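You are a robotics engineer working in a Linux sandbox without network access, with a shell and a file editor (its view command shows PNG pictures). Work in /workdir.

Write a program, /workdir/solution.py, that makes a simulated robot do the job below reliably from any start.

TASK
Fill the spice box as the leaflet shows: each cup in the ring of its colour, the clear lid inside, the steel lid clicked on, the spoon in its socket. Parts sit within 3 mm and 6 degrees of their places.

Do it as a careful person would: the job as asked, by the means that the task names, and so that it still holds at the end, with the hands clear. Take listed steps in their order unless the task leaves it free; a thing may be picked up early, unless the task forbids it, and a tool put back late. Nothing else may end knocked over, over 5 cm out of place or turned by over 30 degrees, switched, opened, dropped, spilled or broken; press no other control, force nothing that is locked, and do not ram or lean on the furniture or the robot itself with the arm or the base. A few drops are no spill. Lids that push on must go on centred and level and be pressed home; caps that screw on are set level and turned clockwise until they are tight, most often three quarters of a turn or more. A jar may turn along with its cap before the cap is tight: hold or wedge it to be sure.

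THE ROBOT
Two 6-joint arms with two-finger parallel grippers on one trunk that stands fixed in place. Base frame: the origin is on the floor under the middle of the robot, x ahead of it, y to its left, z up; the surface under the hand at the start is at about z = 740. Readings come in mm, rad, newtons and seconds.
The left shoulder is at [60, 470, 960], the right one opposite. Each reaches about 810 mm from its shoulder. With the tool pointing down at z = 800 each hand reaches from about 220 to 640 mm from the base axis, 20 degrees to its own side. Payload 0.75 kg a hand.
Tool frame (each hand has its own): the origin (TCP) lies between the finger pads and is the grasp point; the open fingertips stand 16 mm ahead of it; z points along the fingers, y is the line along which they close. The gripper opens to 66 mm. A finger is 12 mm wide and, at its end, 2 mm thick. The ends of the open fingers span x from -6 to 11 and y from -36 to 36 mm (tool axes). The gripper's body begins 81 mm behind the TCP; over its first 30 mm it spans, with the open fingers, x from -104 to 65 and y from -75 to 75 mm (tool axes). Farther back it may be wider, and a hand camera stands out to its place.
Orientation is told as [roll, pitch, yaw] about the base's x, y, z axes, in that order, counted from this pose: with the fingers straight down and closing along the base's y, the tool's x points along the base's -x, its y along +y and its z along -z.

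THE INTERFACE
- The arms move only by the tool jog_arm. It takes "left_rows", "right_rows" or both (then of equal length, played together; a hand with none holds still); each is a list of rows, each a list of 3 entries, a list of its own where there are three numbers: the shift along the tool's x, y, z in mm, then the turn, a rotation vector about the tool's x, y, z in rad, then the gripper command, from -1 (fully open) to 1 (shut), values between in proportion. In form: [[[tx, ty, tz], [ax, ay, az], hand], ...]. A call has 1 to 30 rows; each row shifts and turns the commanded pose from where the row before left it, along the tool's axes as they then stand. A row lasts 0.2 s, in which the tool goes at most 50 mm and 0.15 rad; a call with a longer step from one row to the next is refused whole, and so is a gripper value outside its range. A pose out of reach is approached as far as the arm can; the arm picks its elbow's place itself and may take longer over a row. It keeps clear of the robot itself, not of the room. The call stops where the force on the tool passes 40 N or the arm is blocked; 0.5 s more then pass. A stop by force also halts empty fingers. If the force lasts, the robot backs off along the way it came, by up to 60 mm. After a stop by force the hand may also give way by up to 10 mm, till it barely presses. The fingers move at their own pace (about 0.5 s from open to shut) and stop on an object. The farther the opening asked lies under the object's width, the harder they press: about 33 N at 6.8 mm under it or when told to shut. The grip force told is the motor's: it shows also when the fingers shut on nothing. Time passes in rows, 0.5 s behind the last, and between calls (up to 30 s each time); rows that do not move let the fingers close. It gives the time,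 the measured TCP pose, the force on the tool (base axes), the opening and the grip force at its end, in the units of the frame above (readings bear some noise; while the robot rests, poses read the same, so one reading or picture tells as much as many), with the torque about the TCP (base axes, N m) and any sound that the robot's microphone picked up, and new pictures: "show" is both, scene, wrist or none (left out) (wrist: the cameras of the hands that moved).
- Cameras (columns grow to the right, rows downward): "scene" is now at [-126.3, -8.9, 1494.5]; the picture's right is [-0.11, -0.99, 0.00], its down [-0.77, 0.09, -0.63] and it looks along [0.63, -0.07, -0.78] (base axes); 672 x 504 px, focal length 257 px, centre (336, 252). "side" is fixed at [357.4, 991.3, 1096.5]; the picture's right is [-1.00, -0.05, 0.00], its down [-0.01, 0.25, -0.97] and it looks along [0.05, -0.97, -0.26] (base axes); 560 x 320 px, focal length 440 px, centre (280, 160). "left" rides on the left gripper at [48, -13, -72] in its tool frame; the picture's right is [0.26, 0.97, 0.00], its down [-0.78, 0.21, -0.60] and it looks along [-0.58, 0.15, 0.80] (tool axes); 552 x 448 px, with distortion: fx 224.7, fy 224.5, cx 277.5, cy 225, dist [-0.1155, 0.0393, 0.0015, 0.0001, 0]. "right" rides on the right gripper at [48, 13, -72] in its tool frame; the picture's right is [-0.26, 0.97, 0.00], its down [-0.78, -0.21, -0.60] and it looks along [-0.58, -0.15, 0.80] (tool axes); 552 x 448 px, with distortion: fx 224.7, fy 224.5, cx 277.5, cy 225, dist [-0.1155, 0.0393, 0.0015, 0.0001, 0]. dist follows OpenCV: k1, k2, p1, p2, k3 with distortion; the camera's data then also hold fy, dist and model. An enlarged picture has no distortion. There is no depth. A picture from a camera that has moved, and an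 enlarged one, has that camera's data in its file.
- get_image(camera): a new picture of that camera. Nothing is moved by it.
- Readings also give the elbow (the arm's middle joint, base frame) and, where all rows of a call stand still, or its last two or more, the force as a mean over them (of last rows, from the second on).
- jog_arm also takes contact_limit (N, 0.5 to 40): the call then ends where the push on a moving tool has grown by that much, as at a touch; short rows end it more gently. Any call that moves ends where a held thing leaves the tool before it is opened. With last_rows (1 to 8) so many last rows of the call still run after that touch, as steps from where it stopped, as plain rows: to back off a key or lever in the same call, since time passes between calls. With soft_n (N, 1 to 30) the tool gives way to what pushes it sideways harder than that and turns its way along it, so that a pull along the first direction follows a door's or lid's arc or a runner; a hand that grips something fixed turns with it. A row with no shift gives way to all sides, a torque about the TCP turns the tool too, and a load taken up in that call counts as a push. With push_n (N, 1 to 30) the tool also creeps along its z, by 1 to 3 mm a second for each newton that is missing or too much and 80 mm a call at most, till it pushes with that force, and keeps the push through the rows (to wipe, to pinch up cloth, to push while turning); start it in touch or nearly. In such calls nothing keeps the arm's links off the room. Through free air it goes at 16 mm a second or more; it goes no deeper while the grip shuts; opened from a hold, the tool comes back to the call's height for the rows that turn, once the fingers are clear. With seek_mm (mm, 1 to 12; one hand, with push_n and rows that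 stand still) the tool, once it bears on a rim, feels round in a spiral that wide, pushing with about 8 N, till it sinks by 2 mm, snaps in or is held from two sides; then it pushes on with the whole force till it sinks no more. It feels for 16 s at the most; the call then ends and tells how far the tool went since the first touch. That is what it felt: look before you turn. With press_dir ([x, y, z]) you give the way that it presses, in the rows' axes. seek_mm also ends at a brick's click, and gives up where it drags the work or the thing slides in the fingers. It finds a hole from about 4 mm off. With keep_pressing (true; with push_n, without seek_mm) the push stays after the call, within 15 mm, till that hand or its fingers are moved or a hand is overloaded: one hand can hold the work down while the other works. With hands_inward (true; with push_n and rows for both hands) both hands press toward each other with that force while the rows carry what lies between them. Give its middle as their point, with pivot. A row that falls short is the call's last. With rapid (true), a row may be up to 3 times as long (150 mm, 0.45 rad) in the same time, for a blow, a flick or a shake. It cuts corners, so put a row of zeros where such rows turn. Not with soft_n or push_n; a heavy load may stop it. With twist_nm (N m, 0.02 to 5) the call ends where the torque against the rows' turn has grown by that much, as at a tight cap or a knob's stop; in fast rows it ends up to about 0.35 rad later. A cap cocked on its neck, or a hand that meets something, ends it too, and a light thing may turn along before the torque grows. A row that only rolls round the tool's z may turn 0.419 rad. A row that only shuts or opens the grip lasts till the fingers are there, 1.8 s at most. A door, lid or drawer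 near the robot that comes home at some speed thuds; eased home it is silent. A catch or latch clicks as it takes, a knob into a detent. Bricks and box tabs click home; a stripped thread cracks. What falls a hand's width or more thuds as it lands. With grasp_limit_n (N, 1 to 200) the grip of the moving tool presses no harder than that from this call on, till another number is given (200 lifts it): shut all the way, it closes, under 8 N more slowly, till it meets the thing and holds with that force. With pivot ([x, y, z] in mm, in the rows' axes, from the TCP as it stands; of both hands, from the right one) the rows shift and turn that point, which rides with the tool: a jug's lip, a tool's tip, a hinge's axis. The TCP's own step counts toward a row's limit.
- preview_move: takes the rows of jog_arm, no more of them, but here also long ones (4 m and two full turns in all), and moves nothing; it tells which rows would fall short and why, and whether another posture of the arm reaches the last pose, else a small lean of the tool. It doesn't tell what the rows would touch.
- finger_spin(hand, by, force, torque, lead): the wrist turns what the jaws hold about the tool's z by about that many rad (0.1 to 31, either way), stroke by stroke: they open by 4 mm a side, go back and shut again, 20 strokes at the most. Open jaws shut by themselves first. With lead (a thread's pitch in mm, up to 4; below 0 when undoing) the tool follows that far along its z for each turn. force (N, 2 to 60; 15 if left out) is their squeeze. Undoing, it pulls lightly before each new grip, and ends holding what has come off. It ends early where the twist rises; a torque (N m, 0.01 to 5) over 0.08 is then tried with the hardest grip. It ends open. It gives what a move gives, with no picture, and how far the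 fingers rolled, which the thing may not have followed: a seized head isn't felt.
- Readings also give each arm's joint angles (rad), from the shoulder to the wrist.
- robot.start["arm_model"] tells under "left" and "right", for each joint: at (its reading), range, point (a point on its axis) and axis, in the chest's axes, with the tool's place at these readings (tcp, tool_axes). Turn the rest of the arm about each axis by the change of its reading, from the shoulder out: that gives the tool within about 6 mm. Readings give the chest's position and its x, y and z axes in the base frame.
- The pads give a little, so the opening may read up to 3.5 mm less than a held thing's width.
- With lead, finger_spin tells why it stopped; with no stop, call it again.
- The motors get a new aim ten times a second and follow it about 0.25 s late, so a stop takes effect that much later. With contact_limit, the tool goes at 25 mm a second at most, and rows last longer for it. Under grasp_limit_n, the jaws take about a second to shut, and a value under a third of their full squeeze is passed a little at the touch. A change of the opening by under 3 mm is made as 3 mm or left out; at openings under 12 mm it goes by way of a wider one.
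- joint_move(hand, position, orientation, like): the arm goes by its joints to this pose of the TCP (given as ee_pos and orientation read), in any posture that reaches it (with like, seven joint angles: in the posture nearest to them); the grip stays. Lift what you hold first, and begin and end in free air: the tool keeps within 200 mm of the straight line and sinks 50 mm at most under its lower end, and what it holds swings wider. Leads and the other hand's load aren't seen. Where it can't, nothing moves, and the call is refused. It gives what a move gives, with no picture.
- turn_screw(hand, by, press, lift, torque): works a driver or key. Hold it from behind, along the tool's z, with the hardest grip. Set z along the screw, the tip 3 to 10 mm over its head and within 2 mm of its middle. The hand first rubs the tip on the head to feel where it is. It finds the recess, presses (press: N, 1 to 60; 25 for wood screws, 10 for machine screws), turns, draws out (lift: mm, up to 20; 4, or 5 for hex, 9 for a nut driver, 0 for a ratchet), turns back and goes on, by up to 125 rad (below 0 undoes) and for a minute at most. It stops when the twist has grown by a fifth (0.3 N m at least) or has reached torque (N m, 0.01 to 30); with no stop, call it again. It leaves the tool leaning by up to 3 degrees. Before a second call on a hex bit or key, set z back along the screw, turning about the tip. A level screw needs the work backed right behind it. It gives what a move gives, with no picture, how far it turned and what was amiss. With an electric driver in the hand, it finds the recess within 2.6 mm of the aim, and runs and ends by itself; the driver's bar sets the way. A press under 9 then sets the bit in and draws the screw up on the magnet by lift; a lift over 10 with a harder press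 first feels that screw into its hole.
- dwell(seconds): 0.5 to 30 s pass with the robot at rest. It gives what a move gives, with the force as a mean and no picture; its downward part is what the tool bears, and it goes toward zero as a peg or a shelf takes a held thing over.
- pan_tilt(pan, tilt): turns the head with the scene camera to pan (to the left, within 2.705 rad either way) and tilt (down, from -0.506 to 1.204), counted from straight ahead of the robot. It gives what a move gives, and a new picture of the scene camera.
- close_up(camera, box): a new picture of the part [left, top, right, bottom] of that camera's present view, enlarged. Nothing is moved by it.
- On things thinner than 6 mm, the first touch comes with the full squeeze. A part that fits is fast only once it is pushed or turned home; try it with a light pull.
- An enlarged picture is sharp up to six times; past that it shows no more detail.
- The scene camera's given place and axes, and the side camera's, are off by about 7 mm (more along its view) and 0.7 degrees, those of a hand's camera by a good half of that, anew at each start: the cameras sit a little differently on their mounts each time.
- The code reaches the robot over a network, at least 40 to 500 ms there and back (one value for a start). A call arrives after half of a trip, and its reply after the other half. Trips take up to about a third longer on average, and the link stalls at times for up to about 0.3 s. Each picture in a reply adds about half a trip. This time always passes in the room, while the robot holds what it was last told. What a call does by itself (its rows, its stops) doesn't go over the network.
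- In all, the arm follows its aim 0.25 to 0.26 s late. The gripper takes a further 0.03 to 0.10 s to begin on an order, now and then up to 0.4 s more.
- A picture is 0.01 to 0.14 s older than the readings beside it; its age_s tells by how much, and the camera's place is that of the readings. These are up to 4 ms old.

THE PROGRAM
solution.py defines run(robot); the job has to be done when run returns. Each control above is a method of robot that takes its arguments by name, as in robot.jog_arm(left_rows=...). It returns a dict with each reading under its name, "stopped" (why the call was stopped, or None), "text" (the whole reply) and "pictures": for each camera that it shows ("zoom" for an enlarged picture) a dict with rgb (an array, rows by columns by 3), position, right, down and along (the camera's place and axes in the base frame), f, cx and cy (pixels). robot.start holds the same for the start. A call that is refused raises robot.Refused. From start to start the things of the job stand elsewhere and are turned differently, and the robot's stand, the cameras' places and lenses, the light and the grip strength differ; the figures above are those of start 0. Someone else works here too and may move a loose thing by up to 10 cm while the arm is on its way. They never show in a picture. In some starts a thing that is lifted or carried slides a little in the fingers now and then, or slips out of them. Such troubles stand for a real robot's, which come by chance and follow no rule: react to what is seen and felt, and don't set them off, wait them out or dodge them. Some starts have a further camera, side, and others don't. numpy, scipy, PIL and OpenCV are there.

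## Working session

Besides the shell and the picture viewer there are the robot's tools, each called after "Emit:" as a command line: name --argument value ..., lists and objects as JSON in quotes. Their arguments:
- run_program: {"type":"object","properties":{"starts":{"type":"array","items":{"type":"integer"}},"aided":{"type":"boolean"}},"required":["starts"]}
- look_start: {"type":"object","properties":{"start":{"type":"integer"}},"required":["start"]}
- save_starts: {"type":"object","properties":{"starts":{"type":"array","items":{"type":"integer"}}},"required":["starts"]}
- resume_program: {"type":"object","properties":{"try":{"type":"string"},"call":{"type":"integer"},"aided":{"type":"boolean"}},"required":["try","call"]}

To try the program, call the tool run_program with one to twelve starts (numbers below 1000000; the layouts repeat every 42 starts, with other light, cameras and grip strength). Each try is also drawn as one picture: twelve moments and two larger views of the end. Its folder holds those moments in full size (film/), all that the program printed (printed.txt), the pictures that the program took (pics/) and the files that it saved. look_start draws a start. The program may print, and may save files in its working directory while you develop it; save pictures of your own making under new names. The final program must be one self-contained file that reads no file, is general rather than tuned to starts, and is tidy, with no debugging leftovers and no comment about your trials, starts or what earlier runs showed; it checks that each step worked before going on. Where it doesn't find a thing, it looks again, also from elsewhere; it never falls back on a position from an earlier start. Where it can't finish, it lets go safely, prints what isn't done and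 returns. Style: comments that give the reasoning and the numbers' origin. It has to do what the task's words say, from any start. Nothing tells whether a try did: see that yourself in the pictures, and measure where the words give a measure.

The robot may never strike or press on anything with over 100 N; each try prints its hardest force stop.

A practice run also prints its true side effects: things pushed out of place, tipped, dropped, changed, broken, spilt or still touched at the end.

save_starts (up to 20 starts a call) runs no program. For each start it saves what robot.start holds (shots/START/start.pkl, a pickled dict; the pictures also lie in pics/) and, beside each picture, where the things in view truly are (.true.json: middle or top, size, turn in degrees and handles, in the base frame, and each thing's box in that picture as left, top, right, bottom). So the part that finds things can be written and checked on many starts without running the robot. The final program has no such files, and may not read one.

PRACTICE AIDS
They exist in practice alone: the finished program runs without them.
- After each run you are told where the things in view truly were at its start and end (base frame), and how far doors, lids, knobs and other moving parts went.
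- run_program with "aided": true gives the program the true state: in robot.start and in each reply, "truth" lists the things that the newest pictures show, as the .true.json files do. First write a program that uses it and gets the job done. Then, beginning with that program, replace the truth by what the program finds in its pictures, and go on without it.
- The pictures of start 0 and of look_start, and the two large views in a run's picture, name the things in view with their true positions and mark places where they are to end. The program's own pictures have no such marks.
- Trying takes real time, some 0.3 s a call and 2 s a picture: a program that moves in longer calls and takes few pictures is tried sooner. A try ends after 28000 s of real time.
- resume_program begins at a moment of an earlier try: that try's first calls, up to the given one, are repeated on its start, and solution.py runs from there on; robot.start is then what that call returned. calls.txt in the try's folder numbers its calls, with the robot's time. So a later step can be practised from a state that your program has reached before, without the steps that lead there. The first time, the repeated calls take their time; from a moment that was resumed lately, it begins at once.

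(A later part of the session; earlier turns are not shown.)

```bash
cd /workdir/dev; cat src/00_head* src/60_arm*
```

```text
"""Fill the spice box as its leaflet shows.

The leaflet's order: the holder into the box with its notch on the key; salt; fennel and mustard; chilli
and turmeric; rock salt and cumin, each in the ring of its colour; the clear lid; the steel lid, pressed
until it snaps; and last the spoon, handle down, in the socket on the box's side.

The parts have 1 to 2 mm of play, while the arms' readings are several millimetres and degrees off. So
nothing is placed by the readings alone:
- Every thing is a simple shape whose edges are fitted to pictures (Shape, View, fit).
- One filter keeps the poses of the things, each held part's seat in the fingers, and the errors of
  arms and cameras, and every fit improves all of them (Belief, World).
- Before each action the head checks that the loose things are where they were, and searches anew for
  any that were moved or have fallen (Survey).
- The arms are steered by where the hands truly are (Arm), along ways and with grasps that are chosen
  for reach and clearance (Planner). The box is slid to where both hands reach into it, and back.
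- Each part is looked at before it is taken, in the fingers, over its place and after it is let go (Job).
"""

# -------------------------------------------------------------------------------------- arms

class Arm:
    """One arm, steered by where its hand truly is.

    A joint comes to rest off its command by its sag, plus or minus its friction according to the way
    it last moved. Both are added to the command beforehand, and learnt anew from each free move.
    """

    def __init__(self, world, side):
        self.world, self.robot, self.name, self.mount = world, world.robot, side, side + " camera"
        self.parent, self.known = None, True      # as for a Thing, since things ride on a hand
        self.held, self.asked = None, 66.0
        self.take(self.robot.start)
        self.aim, self.in_step = self.read, False      # the commanded pose, and whether it is known exactly
        self.told_mount = inv(self.read) @ View(self.robot.start["pictures"][side]).told
        world.belief.put(self.mount, self.told_mount, [3, 3, 4, 0.4 * DEG, 0.4 * DEG, 0.4 * DEG])
        self.forget_offsets()
        # Sag and friction a joint as measured with an empty hand, and how much they are to be trusted.
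        self.lag = 1e-3 * np.array([[0, -18, -7, 0, -3, 0], [4.5, 13, 9, 2, 2, 6]]).T
        self.lag_cov = 1e-6 * np.array([np.diag([a * a, b * b])
                                        for a, b in zip((3, 10, 7, 3, 5, 3), (2, 4, 4, 2, 2, 3))])

    def forget_offsets(self):
        self.world.belief.put(self.name, np.zeros(6), np.full(6, 1.6 * DEG))
        self.calibrated, self.misses = False, 0

    def take(self, reply):
        self.reply, self.read = reply, read_pose(reply, self.name)
        self.q, self.opening = joints(self.name, self.read), reply[self.name + "_width"]
        self.world.heard += "".join(line for line in reply["text"].splitlines() if line.startswith("heard"))

    @property
    def here(self):
        return self.world.at(self)

    def reading_for(self, T):
        """The joint readings at which the hand truly is at T."""
        return joints(self.name, T) - self.world.belief.value[self.name]

    def bearing(self, force, point):
        """How far past their place the joints have to be sent for a point on the hand to exert a force.

        A command that just lies deeper would also push sideways, the joints being unequally soft.
        """
        ends = [apply(forward(self.name, self.q + 1e-4 * d), point) for d in np.eye(6)]
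        return (ends - apply(forward(self.name, self.q), point)) / 1e-4 @ force / 1000 / STIFFNESS

    def jump(self, T):
        """Go by the joints to a pose as it is read; for free air only."""
        turned = Rotation.from_matrix(T[:3, :3] @ DOWN).as_euler("xyz")
        like = np.insert(joints(self.name, T), 2, 0)      # the robot counts a joint that these arms lack
        self.take(self.robot.joint_move(hand=self.name, position=T[:3, 3].tolist(), orientation=turned.tolist(),
                                        like=like.tolist()))
        self.aim, self.in_step = T, True

    def send(self, poses):
        """Command a run of poses. Returns why the robot stopped on the way, or None."""
        rows = []
        for T in poses:
            d = between(self.aim, T)
            # A row may take 50 mm and 0.15 rad.
            n = int(max(norm(d[:3]) / 48, norm(d[3:]) / 0.145)) + 1
            for step in [nudged(self.aim, d * (k + 1) / n) for k in range(n)]:
                row, self.aim = between(self.aim, step), step
                rows.append([row[:3].tolist(), row[3:].tolist(), 1 - self.asked / 33])
        for k in range(0, len(rows), 30):
            self.take(self.robot.jog_arm(**{self.name + "_rows": rows[k:k + 30]}))
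            if self.reply["stopped"]:
                self.aim = self.read      # after a stop the robot goes on from where the hand is
                return self.reply["stopped"]
            if "out of reach" in self.reply["text"]:      # the robot has cut the command back to about here
                self.aim, self.in_step = forward(self.name, self.q + self.lag[:, 0]), False
                return f"the {self.name} arm cannot go where it is sent"
        return None

    def ask_opening(self, width):
        """The fingers go to this width along with the next move."""
        self.asked = float(np.clip(width, 0, 66))

    def set_opening(self, width):
        self.ask_opening(width)
        self.send([self.aim])

    def path(self, start, goal, step):
        """Poses on the straight way. The hand turns about the vertical, so what it holds stays level."""
        D = goal[:3, :3] @ start[:3, :3].T
        q0, q1 = joints(self.name, start), joints(self.name, goal)
        # Of the two ways round, take the one on which the last joint does not run into its stop.
        twist = q1[0] - q0[0] - (q1[5] - q0[5])
        twist += wrap(yaw_of(D) - twist)
        rest = turn_of(start[:3, :3].T @ rot_z(-twist) @ goal[:3, :3])
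        shift = goal[:3, 3] - start[:3, 3]
        n = int(max(norm(shift) / step, (abs(twist) + norm(rest)) / 0.11)) + 1
        poses = []
        for s in np.arange(1, n + 1) / n:
            T = pose(start[:3, 3] + s * shift, rot_z(s * twist) @ start[:3, :3] @ turn(s * rest))
            w = wrist_of(self.name, T)
            over = norm(w[:2]) - np.sqrt(max(STRETCH ** 2 - w[2] ** 2, 0))
            poses.append(shifted(T, -max(over, 0) * unit(w * [1, 1, 0])))
        return poses

    def go(self, *goals, step=28, extra=None):
        """Move through some poses, `step` a row. Returns why the robot stopped on the way, or None.

        A move that ends in touch is given `extra`, joint angles to add for the force that it is to exert.
        """
        start = last = self.here
        poses, q, sense, travel = [], self.q, np.zeros(6), 0.0
        for goal in goals:
            for T in self.path(last, goal, step):
                change = self.reading_for(T) + (0 if extra is None else extra) - q
                q, travel = q + change, travel + norm(change)
                sense = np.clip(sense + change / 0.0006, -1, 1)
                poses.append(forward(self.name, q + self.lag[:, 0] + sense * self.lag[:, 1]))
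            last = goal
        stopped = self.send(poses + poses[-1:])
        length = norm(between(start, last) / [300, 300, 300, 2, 2, 2])
        self.world.belief.loosen(self.name, np.full(6, DRIFT * np.sqrt(length)))
        if extra is None and not stopped:
            self.learn(joints(self.name, self.aim) - self.q, sense, travel)
        return stopped

    def learn(self, lag, sense, travel):
        for j, wander in enumerate((1, 4, 4, 1.5, 2, 1.5)):
            self.lag_cov[j] += np.diag([1, 0.3]) * (wander * 1e-3) ** 2 * (2 * travel + 0.02)
            if abs(sense[j]) > 0.99:      # a joint that stood still tells nothing
                H = np.array([1, sense[j]])
                gain = self.lag_cov[j] @ H / (H @ self.lag_cov[j] @ H + 0.0008 ** 2)
                self.lag[j] += gain * (lag[j] - H @ self.lag[j])
                self.lag_cov[j] -= np.outer(gain, H @ self.lag_cov[j])

    def move(self, *goals, **how):
        """A move on which a stop means trouble."""
        stopped = self.go(*goals, **how)
        if stopped:
            raise Trouble(stopped.split(";")[0])

    def miss(self, goal, point=(0, 0, 0)):
        """How far a point that rides with the hand is from where it would be with the hand at `goal`."""
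        return apply(self.here, point) - apply(goal, point)

    def arrive(self, goal, across=1.2, height=1.5, point=(0, 0, 0), tries=5, step=15):
        """Move, and correct until one or more points are within the tolerances; the joints stick and slip.

        Returns how far to the side they are left.
        """
        while True:
            miss = np.atleast_2d(self.miss(goal, point))
            aside, turned = norm(miss[:, :2], axis=1).max(), norm(between(self.here, goal)[3:])
            if aside < across and np.abs(miss[:, 2]).max() < height and turned < 0.025 or not tries:
                return aside
            self.move(goal, step=step)
            tries -= 1
```

```bash
cd /workdir/dev; cat src/70_plan*
```

```text
# ---------------------------------------------------------------------------------- planning

# The fingers toe in, so they bear near their tips; this is the middle of that patch in the tool's axes.
PINCH = np.array([2.5, 0.0, 11.0])
YAWS = np.arange(0, 360, 15) * DEG
# Leaning the hand is what lets it reach past 590 mm; beyond some 45 degrees its body meets the table.
LEANS = np.array([0, 8, 14, 19, 25, 31, 37, 44, -10, -20, -30, -37, -44]) * DEG


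def pinching(point, yaw, lean, deeper=0.0):
    R = tool_axes(yaw, lean)
    return pose(point - R @ (PINCH - deeper * UP), R)


def above(T, height):
    """Back from a grasp: upward, but square to the line along which the fingers close."""
    return shifted(T, height * unit(UP - T[2, 1] * T[:3, 1]))


def hand_points(opening):
    """Points on the fingers, and on the rest of the hand: knuckles, rail, camera and bracket."""
    tips = [p for hand in (-1, 1) for z in (16, 10, 4, -4, -12, -22, -32) for p in finger_section(opening, z, hand)]
    out = opening / 2 + 28
    body = (brick((-25, 3, 31), (-out, -opening / 2, opening / 2, out), (-42,))
            + brick((-25, 0, 25), np.linspace(-75, 75, 9), (-81,))
            + brick((45, 62), np.linspace(-32, 32, 5), (-62,)) + brick((72,), np.linspace(-32, 32, 5), (-80,))
            + brick((-106, -80, -55), np.linspace(-30, 30, 4), (-98,)))
    return np.array(tips), np.array(body)


# The robot will not bring these balls (x, y, z, r in the tool's axes) onto its own platform, whose front
# edge lies at this x and z. Both were fitted to where preview_move lets a hand go, to within 6 mm.
HAND_BALLS = np.array([(x, hand * y, z, r) for hand in (-1, 1) for x, y, z, r in (
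    (1, 24, -4, 32), (-4, 42, -57, 44), (14, 32, -93, 43), (46, 0, -85, 24), (-97, 20, -110, 22))], float)
PLATFORM = np.array([168.0, 831.0])


def off_platform(side, q):
    centres = apply(forward(side, q), HAND_BALLS[:, :3])[:, ::2]
    return (norm(np.maximum(centres - PLATFORM, 0), axis=1) - HAND_BALLS[:, 3]).min()


# How a kind of thing is taken: poses of the hand in its axes, what the shut fingers read, how wide they
# open for it, how far above the grasp the hand has to be for the fingertips to clear it, how much
# room it needs below it on the way in case it slides in the fingers, and how far it can turn in them.
Handling = namedtuple("Handling", "grasps width opening clear droop twist", defaults=[0.0])
# Which hand takes a thing how, with the fingers how wide, and the poses at which it may leave it.
Plan = namedtuple("Plan", "price arm grasp opening goals")
# Which hand slides the box, with the fingers how wide, where it begins and ends, and how far it goes
# before it meets the box; that is 0 if it pinches the wall.
Slide = namedtuple("Slide", "price arm opening first last gap")


def round_grasps(height):
    return [pinching(height * UP, yaw, lean) for yaw in YAWS for lean in LEANS]


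# A cup is held 11 mm under its rim, so that the fingertips stay above the holder's plate. One that
# has fallen over has its -x side up, and can also be taken from there.
CUP_HOLD = Handling(round_grasps(32) + [pinching(26 * UP, flip, lean * DEG * np.cos(flip), 4)
                                        for flip in (0, np.pi) for lean in range(52, 125, 8)], 40.5, 56, 26, 14)
# The holder is held by the web between its middle ring and an outer one, the tips well under the plate.
# Being held off its middle, it can droop by 20 degrees, which is 38 mm at its far edge.
HOLDER_HOLD = Handling([pinching(centre / 2 + 10.5 * UP, np.arctan2(centre[1], centre[0]) + flip, lean)
                        for centre in list(RINGS.values())[1:] for flip in (-np.pi / 2, np.pi / 2) for lean in LEANS],
                       12.6, 30, 22, 45, 0.04)
CLEAR_LID_HOLD = Handling(round_grasps(12.5), 18.9, 40, 22, 24)
STEEL_LID_HOLD = Handling(round_grasps(41), 24.9, 46, 22, 24)
# The spoon is held across the faces of its bowl, which fixes the way that the bowl looks. A lying one
# is held by its handle, with the lowest corner of the fingertips on what it lies on.
SPOON_HOLD = Handling([pinching(70 * UP, flip, lean) for flip in (-np.pi / 2, np.pi / 2) for lean in LEANS],
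                      4.5, 26, 26, 14, 0.008)
HANDLE_GRASPS = [pinching(height * UP, flip, side * lean * DEG, (lean - 110) / 14) for height in (48, 36)
                 for flip in (0, np.pi) for side in (-1, 1) for lean in (50, 56, 62, 68, 76, 90)]
# Among the cups there is room for the fingers to open by 3.5 mm a side.
LOOSE = 7.0
PUSH_OPENING, PULL_OPENING = 50.0, 18.0


class Planner:
    """Chooses hand, grasp and way by reach, joint limits and clearance."""

    def __init__(self, world):
        self.world = world
        self.hold = {cup: CUP_HOLD for cup in world.cups}
        self.hold.update({world.holder: HOLDER_HOLD, world.clear_lid: CLEAR_LID_HOLD,
                          world.steel_lid: STEEL_LID_HOLD, world.spoon: SPOON_HOLD})
        self.failed = []      # the things and grasps with which there has been trouble

    def solids(self, things, poses=None):
        """Upright tubes (x, y, radius, top, bore) that cover some things; only the box has a bore."""
        rows = [np.zeros(5)]
        for thing, T in zip(things, poses or map(self.world.at, things)):
            lean = np.sin(tilt_of(T))
            for x, y, r, height in thing.solids:
                middle = apply(T, (x, y, height / 2))
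                top = middle[2] + abs(T[2, 2]) * height / 2 + r * lean
                rows.append([middle[0], middle[1], r + lean * min(height / 2, 9), top, BOX_IN if r == BOX_OUT else -r])
        return np.array(rows)

    def clearance(self, points, solids):
        x, y, r, top, bore = solids.T
        away = np.hypot(points[:, :1] - x, points[:, 1:2] - y)
        beside, over = np.maximum(away - r, bore - away), points[:, 2:] - top
        return np.where((beside > 0) & (over > 0), np.hypot(beside, over), np.maximum(beside, over)).min()

    def reach_cost(self, arm, T, give=0.0):
        """The price of working at T and 45 mm above it; infinite if the arm cannot.

        Things turn out to lie and to sit in the fingers a little otherwise than planned. So a plan keeps
        a margin from every limit, and `give` (0 to 1) is how much of it may be used up on the way.
        """
        stretch = max(norm(wrist_of(arm.name, shifted(T, z * UP))) for z in (0, 45))
        if stretch > STRETCH - 7 + 6 * give:
            return np.inf
        q = arm.reading_for(T)
        # Short of the limits in the arm model; the wrist must not be straight either.
        past = [q[1] - 1.18, q[2] - 2.85, abs(q[3]) - 1.4, 0.4 - q[4], q[4] - 2.1, abs(q[5]) - 2.85]
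        if (past > give * np.array([0.03, 0.1, 0.2, 0.1, 0.05, 0.1])).any():
            return np.inf
        if T[0, 3] < 400 and off_platform(arm.name, q) < 18 - 10 * give:
            return np.inf
        return (max(stretch - 520, 0) / 30) ** 2 + (q[5] / 2) ** 2 + (np.arccos(-T[2, 2]) / (18 * DEG)) ** 2

    def judge(self, arm, thing, opening, skip=(), give=0.0):
        """A function that prices the hand's pose T with the thing at a given place."""
        tips, body = hand_points(opening)
        solids, prices = self.solids(self.world.others(thing, *skip)), {}
        leaflet = self.world.back_edge() + 55

        def price(T, place):
            key = np.round(T * 20).astype(int).tobytes()
            if key not in prices:
                prices[key] = self.reach_cost(arm, T, give)
                if prices[key] < np.inf:
                    fine, coarse = apply(T, tips), apply(T, body)
                    # The fingertips may touch what the thing rests on.
                    floor = apply(place, thing.middle)[2] - thing.middle_height(place)
                    beside = np.r_[solids[:1], solids[solids[:, 3] > floor + 6]]
                    room = min(self.clearance(fine, beside), fine[:, 2].min() - floor + 4,
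                               self.clearance(coarse, np.r_[solids, self.solids([thing], [place])]) - 5 + 3 * give,
                               coarse[:, 2].min() - TABLE - 18,
                               leaflet - max(fine[:, 0].max(), coarse[:, 0].max()))
                    prices[key] += 25 / room if room > 1 else np.inf
            return prices[key]

        return price

    def placing(self, arm, thing, grasps, goals, give=0.0):
        """For each grasp, the price and the pose of the goal that suits it best."""
        price = self.judge(arm, thing, self.hold[thing].width + LOOSE, give=give)
        # What is let go higher than at the first goal has to sink or rock into place, which costs extra.
        extra = [0.65 * (goal[2, 3] - goals[0][2, 3]) for goal in goals]
        return [min(((price(goal @ G, goal) + more, goal) for goal, more in zip(goals, extra)), key=lambda o: o[0])
                for G in grasps]

    def carry(self, thing, start, goals, arm=None):
        """The best Plan for bringing a thing from `start` to one of the goals, or None.

        With an arm given, that hand is over the thing already and should not swing round for a small gain.
        Grasps within 35 degrees of one that has brought trouble cost more, so that others get a try.
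        """
        hold, give = self.hold[thing], 0.4 * bool(arm)
        failed = [G[:3, :3] for other, G in self.failed if other is thing]
        grasps = HANDLE_GRASPS if thing is self.world.spoon and tilt_of(start) > 0.5 else hold.grasps
        for opening in (hold.opening, hold.width + LOOSE):
            plans = []
            for hand in [arm] if arm else self.world.arms.values():
                price = self.judge(hand, thing, opening, give=give)
                taking = [(cost, G) for G in grasps if (cost := price(start @ G, start)) < np.inf]
                leaving = self.placing(hand, thing, [G for _, G in taking], goals, give)
                for (cost, G), (more, _) in zip(taking, leaving):
                    if more < np.inf:
                        cost += 1.5 * norm(between(hand.here, start @ G)[3:]) if arm else 0
                        cost += sum(5 * max(1 - norm(turn_of(R.T @ G[:3, :3])) / 0.6, 0) for R in failed)
                        plans.append(Plan(cost + more, hand, G, opening, goals))
            if plans:
                return min(plans, key=lambda plan: plan.price)
        return None

    def free_spots(self, thing, keep_clear=()):
        """Level places for a thing, 40 mm apart; first those that have room round them and are near it."""
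        world, r = self.world, thing.radius
        solids = self.solids(world.others(thing))
        solids[:, 3:] = [9999, -999]
        right, left = (world.at(board)[1, 3] for board in world.boards)
        spots = []
        for x in np.arange(world.table_edge + r + 30, world.back_edge() - r, 15):
            for y in np.arange(right - BOARD_HALF[1], left + BOARD_HALF[1], 15):
                p = np.array([x, y, TABLE])
                depth = world.inside_boards(p)
                room = min([self.clearance(p[None], solids)] + [norm(p[:2] - c[:2]) - far for c, far in keep_clear]) - r
                if room > 12 and (depth > max(thing.base, min(r, 40)) + 8 or depth < -r - 12):
                    p[2] += BOARD_TOP * (depth > 0)
                    spots.append((400 / min(room, 60) + norm(p - world.at(thing)[:3, 3]) / 60, p))
        apart = []
        for _, p in sorted(spots, key=lambda spot: spot[0]):
            if all(norm(p - other) > 40 for other in apart):
                apart.append(p)
        return apart

    def standing(self, thing, p):
        """The poses in which a thing may be let go so as to stand at p, in groups that come to the same."""
        if thing.turns:
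            return [[upright(p, yaw)] for yaw in YAWS[::2]]
        poses = [upright(p, yaw) for yaw in YAWS]
        if thing in self.world.cups and tilt_of(self.world.at(thing)) > 30 * DEG:
            # A cup tips over only past 40 degrees, so from 20 it rocks upright. That spares the hand some lean.
            edge = np.array([CUP_FOOT, 0, 0])
            poses += [T @ pose(edge, rot_y(20 * DEG)) @ pose(-edge) for T in poses]
        return [poses]

    def lying(self, thing, p):
        """The same for lying; a cup has its -x side up, the spoon whichever side it has up now."""
        over = thing is self.world.spoon and self.world.at(thing)[2, 0] > 0
        turns = [rot_z(yaw) @ rot_y(np.pi / 2) @ rot_z(np.pi * over) for yaw in YAWS[::2]]
        return [[pose(p + thing.middle_height(R) * UP - R @ thing.middle, R)] for R in turns]

    def by_way_of(self, thing, goals, keep_clear=()):
        """A Plan to set a thing down at a free spot from which it can go on to its goals, or None.

        What has fallen and cannot be stood up from where it is gets laid down in a better direction first.
        """
        start, spots = self.world.at(thing), self.free_spots(thing, keep_clear)[:30]
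        for ways in [self.standing] * (thing is not self.world.spoon) + [self.lying] * bool(tilt_of(start) > 0.5):
            best = None
            for rank, p in enumerate(spots):
                if best and rank > best.price / 3:
                    break
                onward = self.standing(thing, p)[0] if ways == self.lying and thing in self.world.cups else goals
                for there in ways(thing, p):
                    first = self.carry(thing, start, there)
                    second = first and self.carry(thing, there[0], onward)
                    if second and (best is None or first.price + second.price + rank < best.price):
                        best = first._replace(price=first.price + second.price + rank)
            if best:
                return best
        return None

    def way(self, arm, goal):
        """Poses up, across and down to a goal, no higher than it takes to clear all that stands there."""
        start, points = arm.here, np.vstack(hand_points(arm.opening))
        if norm((goal - start)[:2, 3]) < 15 and norm(between(start, goal)[3:]) < 0.15:
            return [goal]
        if arm.held:
            outline = [around(z * UP, arm.held.radius, 16) for z in (0, arm.held.solids[0][3])]
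            points = np.vstack([points, apply(self.world.belief.value[arm.held.name], np.vstack(outline))])
        solids = self.solids(self.world.others(arm.held))
        room = self.hold[arm.held].droop if arm.held else 14
        for z in max(start[2, 3], goal[2, 3]) + np.arange(0, 200, 10):
            a, b = (shifted(T, (z - T[2, 3]) * UP) for T in (start, goal))
            across = arm.path(a, b, 15)
            if min(off_platform(arm.name, arm.reading_for(T)) for T in across) < 12:
                continue
            swept = np.vstack([apply(T, points) for T in across])
            # A cup or the box may have been moved into the way unseen, so stay above those everywhere.
            if swept[:, 2].min() > TABLE + BOX_TOP + room - 3 and self.clearance(swept, solids) > room - 3:
                break
        return [a, b, goal]

    # Sliding the box.

    def beyond_reach(self, p):
        """How much too far out a place is for the box.

        Within these distances of the shoulders a lean of 25 degrees takes the right hand to the farthest
        ring and the left hand to the middle.
        """
        return max(norm((p - SHOULDER["right"])[:2]) - 605, norm((p - SHOULDER["left"])[:2]) - 640, 0)

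    def workplace(self):
        """The nearest place for the box that both arms reach, on the bare table between the boards."""
        world, here = self.world, self.world.at(self.world.box)
        outline = np.r_[around((0, 0, 0), BOX_OUT + 8, 24), around(SOCKET_Y * here[:3, 1], 15, 8)]
        places = [np.array([x, y, TABLE]) for x in world.table_edge + BOX_OUT + np.arange(10, 250, 5)
                  for y in np.arange(-100, 150, 4)]
        places = [p for p in places if world.inside_boards(p + outline).max() < 0]
        return min(places, key=lambda p: 10 * self.beyond_reach(p) + norm(p - here[:3, 3]), default=here[:3, 3])

    def pulls(self, arm, shift):
        """Slides by the leading part of the wall, pinched so that the box cannot tip over its front edge."""
        box, here = self.world.box, self.world.at(self.world.box)
        price = self.judge(arm, box, PULL_OPENING)
        for off in np.arange(-30, 31, 10) * DEG:
            a = np.arctan2(shift[1], shift[0]) + off
            if abs(wrap(a - yaw_of(here) + np.pi / 4)) < 65 * DEG:      # key and socket are in the way there
                continue
            for depth in (14, 7):
                point = here[:3, 3] + (BOX_IN + 1) * heading(a) + (BOX_TOP - depth) * UP
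                for first in (pinching(point, a + flip, lean) for flip in (-np.pi / 2, np.pi / 2) for lean in LEANS):
                    last = shifted(first, shift)
                    cost = price(first, here) + self.reach_cost(arm, last) + 40 / depth + 30 * off ** 2
                    yield Slide(cost, arm, PULL_OPENING, first, last, 0)

    def pushes(self, arm, shift):
        """Slides from behind, by two open fingers side by side, which keep the round box between them."""
        world, box, here = self.world, self.world.box, self.world.at(self.world.box)
        way, tips, gap = unit(shift), hand_points(PUSH_OPENING)[0], 14
        load = [thing for thing in world.others() if box in world.chain(thing)]
        solids, price = self.solids(load), self.judge(arm, box, PUSH_OPENING, skip=load)
        for flip in (0, np.pi):
            for lean in LEANS:
                T = pinching(here[:3, 3] - 150 * way + 31 * UP, np.arctan2(way[1], way[0]) + flip, lean)
                free = next((s for s in range(150) if self.clearance(apply(T, tips) + s * way, solids) < 0), 0)
                first, last = shifted(T, (free - gap) * way), shifted(T, free * way + shift)
                if free > gap:
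                    yield Slide(price(first, here) + self.reach_cost(arm, last) + 6, arm, PUSH_OPENING, first, last, gap)

    def slide(self, target, only=None):
        """The best Slide of the box to a target."""
        shift = (target - self.world.at(self.world.box)[:3, 3]) * [1, 1, 0]
        options = [slide for arm in ([only] if only else self.world.arms.values())
                   for ways in (self.pulls, self.pushes) for slide in ways(arm, shift) if slide.price < np.inf]
        if not options:
            raise Trouble("no hand can get at the box to slide it")
        return min(options, key=lambda slide: slide.price + 2 * (not slide.arm.calibrated))
```

```bash
cd /workdir/dev; cat src/80_job*
```

```text
# ----------------------------------------------------------------------------------- the job

# A part's place: the thing that takes it and the pose there; the heights above that at which the part
# meets one guide after another, and the one at which it is level with the highest thing round it; how
# far short of its place the hand may seem to stop if the part has not come down on an edge; and where
# to aim, one try after another, before looking again; and the heights at which it may be let go.
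Seat = namedtuple("Seat", "parent pose guides rim short hops heights", defaults=[2.5, [(0, 0, 0)], [0]])
# The parts have 0.6 to 2.2 mm of play all round, and the notch has 1.5 mm to either side of the key.
HOPS = [(0, 0, 0), *around((0, 0, 0), 1.8), *around((0, 0, 0), 3.4) @ rot_z(30 * DEG)]
KEY_HOPS = [(0, y, 0) for y in (0, 1.6, -1.6, 3, -3)]
# The middle half of a hand's picture, where the fingers and what they hold are.
CLOSE = (138, 70, 414, 294)
TOUCH = np.zeros(6)
# The eleven parts take some fifteen actions. A part is given up after this many troubles with it.
MOST_ACTIONS, MOST_TROUBLES = 90, 8


class Job:
    def __init__(self, robot):
        self.robot = robot
        self.world = world = World(robot)
        world.arms = {side: Arm(world, side) for side in ("right", "left")}
        self.plan = Planner(world)
        # In the leaflet's order. A hand that has to lean far meets the wall of the box before the holder is
        # down; the holder is on its key by then, and slides the rest of the way by itself.
        self.seats = {world.holder: Seat(world.box, pose(BOX_FLOOR * UP), (34, 17.5), 52, 3.5, KEY_HOPS,
                                         heights=(0, 6, 12, 17))}
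        self.seats.update((cup, Seat(world.holder, pose(RINGS[cup.name]), (HOLDER_TOP,), 52)) for cup in world.cups)
        self.seats[world.clear_lid] = Seat(world.box, pose((BOX_FLOOR + CUP_TOP) * UP), (9,), 9)
        self.seats[world.steel_lid] = Seat(world.box, pose(48 * UP), (9,), 9, 4.8)
        self.seats[world.spoon] = Seat(world.box, SOCKET, (31,), 50, 12)
        self.spoon_stand = Seat(world.block, pose(), (22,), 22, 12)
        self.head = self.box_home = self.trying = None
        self.to_review = []
        self.slides, self.troubles = Counter(), Counter()

    # Looking.

    def park(self, arm):
        """Out to the side and up, where the hand hides nothing from the head."""
        out = 1 if arm.name == "left" else -1
        goal = pose((330, 520 * out, 980), tool_axes(0.2 * out))
        if self.head is not None and norm((arm.here - goal)[:3, 3]) > 60:
            arm.move(*self.plan.way(arm, goal), step=40)
        if not arm.in_step:
            arm.jump(goal)

    def overview(self):
        """Check with the head that the loose things are where they were, and search for the others."""
        world = self.world
        for arm in world.arms.values():
            self.park(arm)
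        if self.head is None:
            self.head = View(self.robot.pan_tilt(pan=0.0, tilt=0.9)["pictures"]["scene"])
        survey = Survey(world, self.head)
        for thing in world.others():
            loose = thing.parent is None or thing.parent is world.block and self.troubles[thing]
            if loose and not survey.confirm(thing):
                world.lose(thing)
        while self.to_review:
            self.review(survey, self.to_review.pop())
        survey.hunt(world.things)

    def review(self, survey, thing):
        """A part that was felt to go home counts as seated unless the head finds it somewhere else."""
        world, parent = self.world, thing.parent
        there, place = world.belief.value[thing.name], world.at(thing)
        if thing in world.others() and not (survey.confirm(thing) and norm((world.at(thing) - place)[:3, 3]) < 5):
            world.lose(thing)
            survey.hunt([thing])
            note("review", thing.name, thing.known, (world.at(thing) - place)[:3, 3])
            if not thing.known or norm((world.at(thing) - place)[:3, 3]) < 8:
                world.settle(thing, there, thing.play(), parent)

    def locate(self, thing):
        """What the head has not found may lie behind something, so the hands look from above and from the sides."""
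        world = self.world
        for arm in world.arms.values():
            if thing.known:
                return
            out = 1 if arm.name == "left" else -1
            if world.boards[arm.name == "left"].known:
                self.calibrate(arm)
            arm.ask_opening(0)      # shut fingers hide the least
            for x, y, yaw in ((350, 280, 0), (470, 130, -0.4), (520, 330, 0)):
                if not thing.known:
                    arm.move(*self.plan.way(arm, pose((x, out * y, 990), tool_axes(out * yaw, 0.1))))
                    Survey(world, world.picture(arm)).hunt([thing])
            self.park(arm)
        if not thing.known:
            self.troubles[thing] += 2      # three such searches are enough
            raise Trouble(f"the {thing.name} is nowhere to be seen")

    def look(self, arm, thing, slack, close=False):
        """Look at a thing with a hand's camera; Trouble if it is not about where it should be.

        After each miss the hand allows for more, as the head can misjudge how high a thing lies.
        """
        view = self.world.picture(arm, CLOSE if close else None)
        if thing is self.world.spoon and close and not arm.held and tilt_of(self.world.at(thing)) < 0.5:
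            self.check_hollow(view, slack)
        if not self.world.observe(view, thing, slack * (1 + arm.misses) ** 2):
            arm.misses += 1
            raise Trouble(f"the {arm.name} hand does not see the {thing.name} where it should be")

    def check_hollow(self, view, slack):
        """Which way the spoon looks shows only from close above, where the right way fits better by 0.2."""
        world, spoon, half_turn = self.world, self.world.spoon, upright((0, 0, 0), np.pi)
        expected, prior = world.belief.predict(*world.model(view, spoon))
        same, other = (world.match(view, spoon, world.at(spoon) @ F, expected @ F, prior + slack)
                       for F in (pose(), half_turn))
        note("hollow", same and same.share, other and other.share)
        if same and other and other.share > max(same.share + 0.1, 0.6):
            world.settle(spoon, world.belief.value[spoon.name] @ half_turn, slack, spoon.parent)
            raise Trouble("the spoon has its hollow on the other side")

    def zoom_on(self, thing):
        return self.world.enlarged(self.head, apply(self.world.at(thing), thing.middle), 6)

    def calibrate(self, arm):
        """Learn an arm's errors by looking at the large things on its side from three postures."""
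        if arm.calibrated:
            return
        world, found = self.world, 0
        board, out = world.boards[arm.name == "left"], 1 if arm.name == "left" else -1
        arm.set_opening(66)
        world.find_fingers(arm)
        marks = [t for t in world.others() if t in (world.steel_lid, world.box, world.holder, board, world.clear_lid)]
        for x, y, z, yaw, lean in ((-50, -30, 950, -0.3, 0), (0, -130, 930, -0.9, 0.35), (-40, 0, 910, 0.6, -0.2)):
            goal = pose(world.at(board)[:3, 3] * [1, 1, 0] + (x, out * y, z), tool_axes(out * yaw, lean))
            arm.move(*self.plan.way(arm, goal))
            view = world.picture(arm)
            # The nearest thing with clear edges comes first, while the errors are still large.
            marks.sort(key=lambda t: norm((world.at(t) - goal)[:2, 3]) + 200 * (t in (board, world.clear_lid)))
            found += sum(bool(world.observe(view, thing)) for thing in marks)
        if found < 4:
            arm.forget_offsets()
            raise Trouble(f"the {arm.name} hand does not recognise the things under it")
        arm.calibrated = True

    # Taking and putting.

    def pick(self, thing, plan):
        """Take a thing, looking at it from two heights on the way down. Returns the arm that has it."""
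        world, hold, arm = self.world, self.plan.hold[thing], plan.arm
        self.calibrate(arm)
        self.trying = thing, plan.grasp
        arm.ask_opening(hold.opening)
        arm.move(*self.plan.way(arm, above(world.at(thing) @ plan.grasp, hold.clear + 30)))
        if thing.parent:
            slack = thing.play(1.5) + thing.spread(0, 0, 0, 0.2 * bool(self.troubles[thing]))
            world.observe(world.picture(arm), thing.parent, thing.parent.spread(6, 0.5, 0.005, 0.08))
        else:
            _, doubt, tilt = world.rest(thing, world.at(thing)[:3, 3])
            slack = thing.spread(6, doubt, max(tilt, 0.005), 0.08, world.at(thing))
        self.look(arm, thing, slack)
        plan = self.plan.carry(thing, world.at(thing), plan.goals, arm)
        if plan is None:
            raise Trouble(f"seen from near by, the {thing.name} cannot be taken as planned")
        self.trying = thing, plan.grasp
        arm.move(*self.plan.way(arm, above(world.at(thing) @ plan.grasp, hold.clear)))
        self.look(arm, thing, slack, close=thing.radius < 30)
        goal = world.at(thing) @ plan.grasp
        arm.ask_opening(plan.opening)
        arm.arrive(above(goal, hold.clear), 2, 6)
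        arm.arrive(goal, 1.5, 2)
        if norm(arm.miss(goal)) > 5:
            raise Trouble(f"the fingers do not get down to the {thing.name}")
        # 6.8 mm under a thing's width gives the full squeeze.
        arm.set_opening(hold.width - 9)
        if abs(arm.opening - hold.width) > 3:
            raise Trouble(f"the fingers shut to {arm.opening:.0f} mm on the {thing.name}")
        # Shutting squares the thing up with the pads and centres it between them.
        grip = shifted(inv(plan.grasp), -between(goal, arm.here)[:3] * [1, 0, 1])
        world.settle(thing, grip, thing.spread(1.5, 1.5, 0.03, hold.twist, pivot=apply(plan.grasp, PINCH)), arm)
        arm.held = thing
        arm.move(shifted(arm.here, 30 * UP), step=12)
        self.check_grip(arm)
        arm.misses = 0
        return arm

    def holds(self, arm):
        return arm.held is not None and arm.opening > self.plan.hold[arm.held].width - 3.5

    def check_grip(self, arm):
        """See how the thing sits in the fingers now, for it may have slid."""
        world, thing = self.world, arm.held
        if not self.holds(arm):
            raise Trouble(f"the {thing.name} has slipped out of the fingers")
        pinch, twist = apply(inv(self.grip_of(arm)), PINCH), self.plan.hold[thing].twist
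        world.belief.loosen(thing.name, thing.spread(0.3, 0.3, 0.004, 0.1 * twist, pivot=pinch))
        slack = thing.spread(3, 4, 0.1, twist, pivot=pinch)
        # The hand looks along the spoon, so how that has swung or slid is for the head to see.
        if thing is world.spoon and world.observe(self.zoom_on(thing), thing, slack):
            world.observe(world.picture(arm, CLOSE), thing)
        else:
            self.look(arm, thing, slack, close=thing.radius < 30)

    def grip_of(self, arm):
        return self.world.belief.value[arm.held.name]

    def best_goal(self, arm, goals):
        price, place = self.plan.placing(arm, arm.held, [inv(self.grip_of(arm))], goals, give=1)[0]
        if price == np.inf:
            raise Trouble(f"as the {arm.held.name} sits in the fingers, it cannot be put down there")
        return place

    def release(self, arm, place, spread, parent=None):
        """Open a little, so as to touch nothing near by, and go straight up."""
        thing, hold = arm.held, self.plan.hold[arm.held]
        arm.set_opening(hold.width + LOOSE)
        arm.held = None
        self.world.settle(thing, place, spread, parent)
        arm.move(shifted(arm.here, (hold.clear + 20) * UP), step=12)

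    def set_down(self, arm, goals):
        """Leave what the hand holds at a free spot."""
        thing, place = arm.held, self.best_goal(arm, goals)
        arm.move(*self.plan.way(arm, shifted(place @ inv(self.grip_of(arm)), 25 * UP)))
        with contextlib.suppress(Trouble):      # it has to be put down even if it cannot be made out
            self.check_grip(arm)
        if not self.holds(arm):
            raise Trouble(f"the {thing.name} has slipped out of the fingers")
        hand = place @ inv(self.grip_of(arm))
        arm.arrive(shifted(hand, 6 * UP), 3, 3)
        arm.move(shifted(hand, -2 * UP), step=4, extra=TOUCH)
        rests = goals[0] if tilt_of(place) < 1 and not thing.turns else place      # a tipped cup rocks upright
        self.release(arm, rests, thing.spread(3, 0.5, 0.002, 0.05))

    def put_away(self, arm):
        """Put down what the hand holds: the spoon in its block, else upright, else as it can."""
        thing = arm.held
        if thing is self.world.spoon and self.world.block.known:
            with contextlib.suppress(Trouble):
                return self.insert(arm, self.spoon_stand)
            self.lift(arm)
        for ways in (self.plan.standing, self.plan.lying) if arm.held else ():
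            for p in self.plan.free_spots(thing):
                goals = sum(ways(thing, p), [])
                if self.plan.placing(arm, thing, [inv(self.grip_of(arm))], goals)[0][0] < np.inf:
                    return self.set_down(arm, goals)

    def goals(self, thing, seat=None):
        """The poses at which a part counts as in its place. A round one may be turned any way."""
        seat = seat or self.seats[thing]
        base = self.goals(seat.parent)[0] if seat.parent in self.unseated() else self.world.at(seat.parent)
        poses = [base @ seat.pose @ upright((0, 0, 0), yaw) for yaw in YAWS]
        if seat is self.spoon_stand:
            return [T for T in poses if self.plan.carry(thing, T, self.goals(thing))] or poses
        return [shifted(poses[0], height * UP) for height in seat.heights] if thing.turns else poses

    def check_seat(self, arm, parent):
        """Look at what is to take the held part; where the part hides it from the hand, the head looks."""
        world, view, base = self.world, self.world.picture(arm), self.world.chain(parent)[-1]
        seen = world.observe(view, base, base.spread(4, 0.3, 0.003, 0.06))
        if parent is not base:
            seen = world.observe(view, parent, parent.play(2)) or seen
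        if not seen and world.observe(self.zoom_on(base), base, news_only=True) is False:
            raise Trouble(f"the {base.name} is not where it was")

    def insert(self, arm, seat):
        """Bring the held part into a seat, steering by pictures of both."""
        world, thing = self.world, arm.held
        over = seat.rim + self.plan.hold[thing].droop
        there = inv(world.at(seat.parent)) @ self.best_goal(arm, self.goals(thing, seat))
        there[:3, 3] = seat.pose[:3, 3]

        def hand(height, aside=(0, 0, 0)):
            return world.at(seat.parent) @ pose(height * UP + aside) @ there @ inv(self.grip_of(arm))

        for hops in (seat.hops, HOPS[:7], HOPS):
            arm.move(*self.plan.way(arm, hand(over)))
            self.check_grip(arm)
            self.check_seat(arm, seat.parent)
            place = world.at(seat.parent) @ there
            low = (self.best_goal(arm, [shifted(place, height * UP) for height in seat.heights]) - place)[2, 3]
            foot = self.grip_of(arm)[:3, 3]
            marks = apply(self.grip_of(arm), [(0, 0, 0)] + [(79, 0, HOLDER_TOP)] * (thing is world.holder))
            arm.arrive(hand(over - 5), 2, 4, foot)
            for k, aside in enumerate(hops):
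                world.heard = ""
                for height in seat.guides[-1 if k else 0:]:
                    if arm.arrive(hand(height + 4, aside), 0.8, 2.5, marks) > 3.5:
                        raise Trouble(f"the hand does not get the {thing.name} over its place")
                    note("mouth", np.array(aside), arm.miss(hand(height, aside), marks).ravel())
                # Aiming 3 mm too low makes sure of the touch; the soft joints then press with some 3 N.
                arm.move(hand(low - 3, aside), step=5, extra=TOUCH)
                note("down", low, arm.miss(hand(low), marks).ravel(), arm.reply[arm.name + "_ft_force"])
                down = arm.miss(hand(low), foot)[2] < seat.short
                if down and (thing is not world.steel_lid or self.press(arm, foot)):
                    if thing is world.holder or thing in world.cups:
                        self.centre(arm, there, low)
                    return self.release(arm, there, thing.play(), seat.parent)
        raise Trouble(f"the {thing.name} does not go down into its place")

    def centre(self, arm, there, low):
        """The holder's play and a cup's add up to 3 mm, so whatever is held draws it to the box's middle."""
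        world = self.world
        place = world.at(world.box) @ pose(BOX_FLOOR * UP + there[:3, 3] * [1, 1, 0], there[:3, :3])
        goal, foot = place @ inv(self.grip_of(arm)), self.grip_of(arm)[:3, 3]
        if norm(arm.miss(goal, foot)[:2]) > 1.2:
            # It is let go just off the floor, as touching down again would take it aside by a millimetre.
            arm.arrive(shifted(goal, max(low, 1.5) * UP), 0.7, 1.5, foot)
            note("centred", arm.miss(goal, foot))
            if arm.held is not world.holder:
                world.belief.loosen(world.holder.name, world.holder.play())

    def press(self, arm, foot):
        """Press the steel lid straight down, harder and harder, and tell whether it was heard to snap on."""
        home = shifted(arm.here, -2 * UP)
        for newtons in range(8, 45, 6):      # the robot itself stops at 40 N
            if "snap" in self.world.heard or arm.go(home, extra=arm.bearing(-newtons * UP, foot)):
                break
            note("press", newtons, arm.miss(home, foot), arm.reply[arm.name + "_ft_force"])
        arm.go(arm.here, extra=TOUCH)
        return "snap" in self.world.heard

    def check_seated(self, arm, thing):
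        """Look at a part that has been let go; if it is seen to sit wrong, it counts as loose again."""
        world, seat = self.world, self.seats[thing]
        if thing is world.steel_lid:      # it has snapped on, and must not be pulled at any more
            return
        # Straight from above, the rim of a cup cannot be told from its spice; that is left to the head.
        if thing is world.spoon:
            world.observe(self.zoom_on(thing), thing)
            seen = world.observe(world.picture(arm, CLOSE), thing, thing.play(0.3) + thing.spread(0, 0, 0, 0.2))
        else:
            seen = thing not in world.cups and world.observe(world.picture(arm), thing, thing.spread(3, 4, 0.05, 0.1))
        if seen:
            there = world.belief.value[thing.name]
            off = between(seat.pose @ upright((0, 0, 0), 0 if thing.turns else yaw_of(there)), there)
            note("seated", thing.name, off[:3], off[3:] / DEG)
            if norm(off[:3]) > 3 or abs(off[5]) > 4.5 * DEG or norm(off[3:5]) > 5 * DEG and thing is not world.spoon:
                world.settle(thing, world.at(thing), thing.spread(1, 1, 0.01, 0.02))
                raise Trouble(f"the {thing.name} does not sit in its place")
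        # The lid is about to hide the cups, so after the last one all are looked at once more.
        self.to_review = list(world.cups) if thing is world.cups[-1] else [thing]

    # Moving the box.

    def slide_box(self, target):
        world, box = self.world, self.world.box
        _, arm, _, first, _, _ = self.plan.slide(target)
        self.calibrate(arm)
        arm.ask_opening(PUSH_OPENING)
        arm.move(*self.plan.way(arm, shifted(first, 70 * UP)))
        self.look(arm, box, box.spread(6, 0.5, 0.003, 0.05))
        _, _, opening, first, last, gap = self.plan.slide(target, arm)
        arm.ask_opening(opening)
        arm.move(*self.plan.way(arm, shifted(first, 45 * UP)))
        arm.arrive(shifted(first, 30 * UP), 2.5, 6)
        arm.arrive(first, 3, 2)
        if norm(arm.miss(first)) > 6:
            raise Trouble("the fingers do not get down beside the wall of the box")
        # A pinched wall is raised a little, so that a hand that sags on the way does not press the box down.
        raised = 0 if gap else 8
        if raised:
            arm.set_opening(0)
        # The waist gives 8 mm to a newton, so what the hand falls short by is added as it goes.
        start, shift, extra = arm.here, (last - first)[:3, 3], np.zeros(6)
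        for s in [*np.linspace(0, 1, int(norm(shift) / 30) + 2)[0 if raised else 1:], 1]:
            goal = shifted(first, s * shift + raised * UP)
            stopped = arm.go(goal, step=8, extra=extra)
            note("slid", arm.miss(goal), arm.reply[arm.name + "_ft_force"], extra * STIFFNESS)
            extra += 0.8 * (arm.reading_for(goal) - arm.q)
            if stopped or norm(arm.reply[arm.name + "_ft_force"]) > 25:
                break
        if raised:
            arm.go(shifted(arm.here, (start - arm.here)[2, 3] * UP), step=4, extra=TOUCH)
            arm.set_opening(opening)
        moved = unit(shift) * max(unit(shift) @ (arm.here - start)[:3, 3] - gap, 0)
        world.settle(box, shifted(world.at(box), moved), box.spread(6, 0.5, 0.002, 0.12))
        back = shifted(arm.here, -gap * unit(shift))
        arm.move(back, shifted(back, 70 * UP), step=12)
        arm.set_opening(PUSH_OPENING)
        self.look(arm, box, box.spread(15, 0.5, 0.002, 0.2))

    def draw_box_near(self, target):
        """Slide the box to where both arms reach into it, after moving aside what stands in its way."""
        world, here = self.world, self.world.at(self.world.box)
        shift = target - here[:3, 3]
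        lane = [(apply(here, (x, y, 0)) + s * shift, r + 5)
                for s in np.linspace(0, 1, 12) for x, y, r, _ in world.box.solids]
        for thing in self.seats:
            if thing.known and thing.parent is None:
                if min(norm(world.at(thing)[:2, 3] - p[:2]) - r for p, r in lane) < thing.radius:
                    goals = [shifted(goal, shift) for goal in self.goals(thing)]
                    return self.move_aside(thing, goals, [(p, r + 25) for p, r in lane])
        self.slide_box(target)

    # The steps.

    def move_aside(self, thing, goals, keep_clear=()):
        plan = self.plan.by_way_of(thing, goals, keep_clear)
        if plan is None:
            raise Trouble(f"no hand can bring the {thing.name} nearer to its place")
        self.set_down(self.pick(thing, plan), plan.goals)

    def homeward(self):
        """Where the closed box goes: as near its first place as leaves the spoon 15 mm of reach to spare."""
        world, here = self.world, self.world.at(self.world.box)[:3, 3]
        astray, goal = here - self.box_home, self.goals(world.spoon)[0]
        for left in np.arange(25, norm(astray) - 10, 15):
            farther = shifted(goal, (left - 15) * unit(astray) - astray)
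            if self.plan.carry(world.spoon, world.at(world.spoon), [farther]):
                return self.box_home + left * unit(astray)
        return None

    def advance(self, thing):
        """One action toward seating a part."""
        world, seat = self.world, self.seats[thing]
        for arm in world.arms.values():
            if arm.misses > 2:      # either its errors are misjudged, or the head has taken something else for the part
                arm.forget_offsets()
                if thing.parent is None:
                    world.lose(thing)
        for needed in (*world.boards, world.box, *[world.block] * (thing is world.spoon), thing):
            self.locate(needed)
        if self.box_home is None:
            self.box_home = world.at(world.box)[:3, 3].copy()
        too_far, target = self.plan.beyond_reach(world.at(world.box)[:3, 3]), self.plan.workplace()
        if thing is world.spoon:
            # A spoon that lies, or looks an awkward way, is first stood in its block and taken afresh from there.
            if tilt_of(world.at(thing)) > 0.5 or not self.plan.carry(thing, world.at(thing), self.goals(thing)):
                seat = self.spoon_stand
            # The box goes back before the spoon is put in, which sliding would turn.
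            elif self.slides[thing] < 3 and (target := self.homeward()) is not None:
                self.slides[thing] += 1
                return self.slide_box(target)
        elif too_far > self.plan.beyond_reach(target) + 15 and self.slides[thing] < 6:
            self.slides[thing] += 1
            return self.draw_box_near(target)
        plan = self.plan.carry(thing, world.at(thing), self.goals(thing, seat))
        if plan is None:
            return self.move_aside(thing, self.goals(thing, seat))
        arm = plan.arm
        note("plan", thing.name, plan.price, plan.arm.name, np.arccos(-plan.grasp[2, 2]) / DEG)
        if thing.radius > 80:
            # A wide part hides the box, so the hand looks at that first, from where it is going to be.
            self.calibrate(arm)
            place = self.plan.placing(arm, thing, [plan.grasp], plan.goals)[0][1]
            arm.ask_opening(66)
            arm.move(*self.plan.way(arm, shifted(place @ plan.grasp, 75 * UP)))
            self.look(arm, world.box, world.box.spread(4, 0.3, 0.003, 0.08))
            plan = plan._replace(goals=self.goals(thing))
        self.insert(self.pick(thing, plan), seat)
        if seat is not self.spoon_stand:
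            self.check_seated(arm, thing)

    def lift(self, arm):
        """Raise a hand clear of the table, first letting go of whatever it has shut on by mistake."""
        if arm.held and not self.holds(arm):
            self.world.lose(arm.held)
            arm.held = None
        if arm.held is None and arm.opening > arm.asked + 2:
            arm.set_opening(arm.opening + LOOSE)
        if arm.here[2, 3] < TABLE + 120:
            arm.go(shifted(arm.here, (TABLE + 130 - arm.here[2, 3]) * UP), step=12)

    def recover(self):
        """After trouble: lift the hands clear, and put down what they still hold so as to take it afresh."""
        for arm in self.world.arms.values():
            for _ in range(3):
                with contextlib.suppress(Trouble, self.robot.Refused):
                    self.lift(arm)
                    if not arm.held:
                        break
                    self.put_away(arm)
            if arm.held:      # no free spot could be reached, so it is lowered where it is until it touches
                thing = arm.held
                arm.go(shifted(arm.here, (TABLE - self.world.at(thing)[2, 3]) * UP), step=4, extra=TOUCH)
                self.release(arm, self.world.at(thing), thing.spread(5, 5, 0.1, 0.1))

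    def unseated(self):
        return [thing for thing, seat in self.seats.items() if thing.parent is not seat.parent]

    def do(self):
        """Seat the parts in order, looking the table over before each action. Returns what is left undone."""
        for _ in range(MOST_ACTIONS):
            self.trying = None
            try:
                self.overview()
                if not self.unseated():
                    break
                self.advance(self.unseated()[0])
            except Exception as why:      # whatever has gone wrong, the hands must not be left as they are
                print(f"Trouble: {why}.")
                note(traceback.format_exc()) if not isinstance(why, Trouble) else None
                self.plan.failed += [self.trying] if self.trying else []
                self.recover()
                self.troubles.update(self.unseated()[:1])
                if max(self.troubles.values(), default=0) > MOST_TROUBLES:
                    break
        for arm in self.world.arms.values():
            with contextlib.suppress(Trouble, self.robot.Refused):
                self.park(arm)
        return self.unseated()


def run(robot):
    undone = Job(robot).do()
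    if undone:
        print("Not in place: " + ", ".join(thing.name for thing in undone) + ".")
    else:
        print("The spice box is filled and closed, and the spoon is in its socket.")
```

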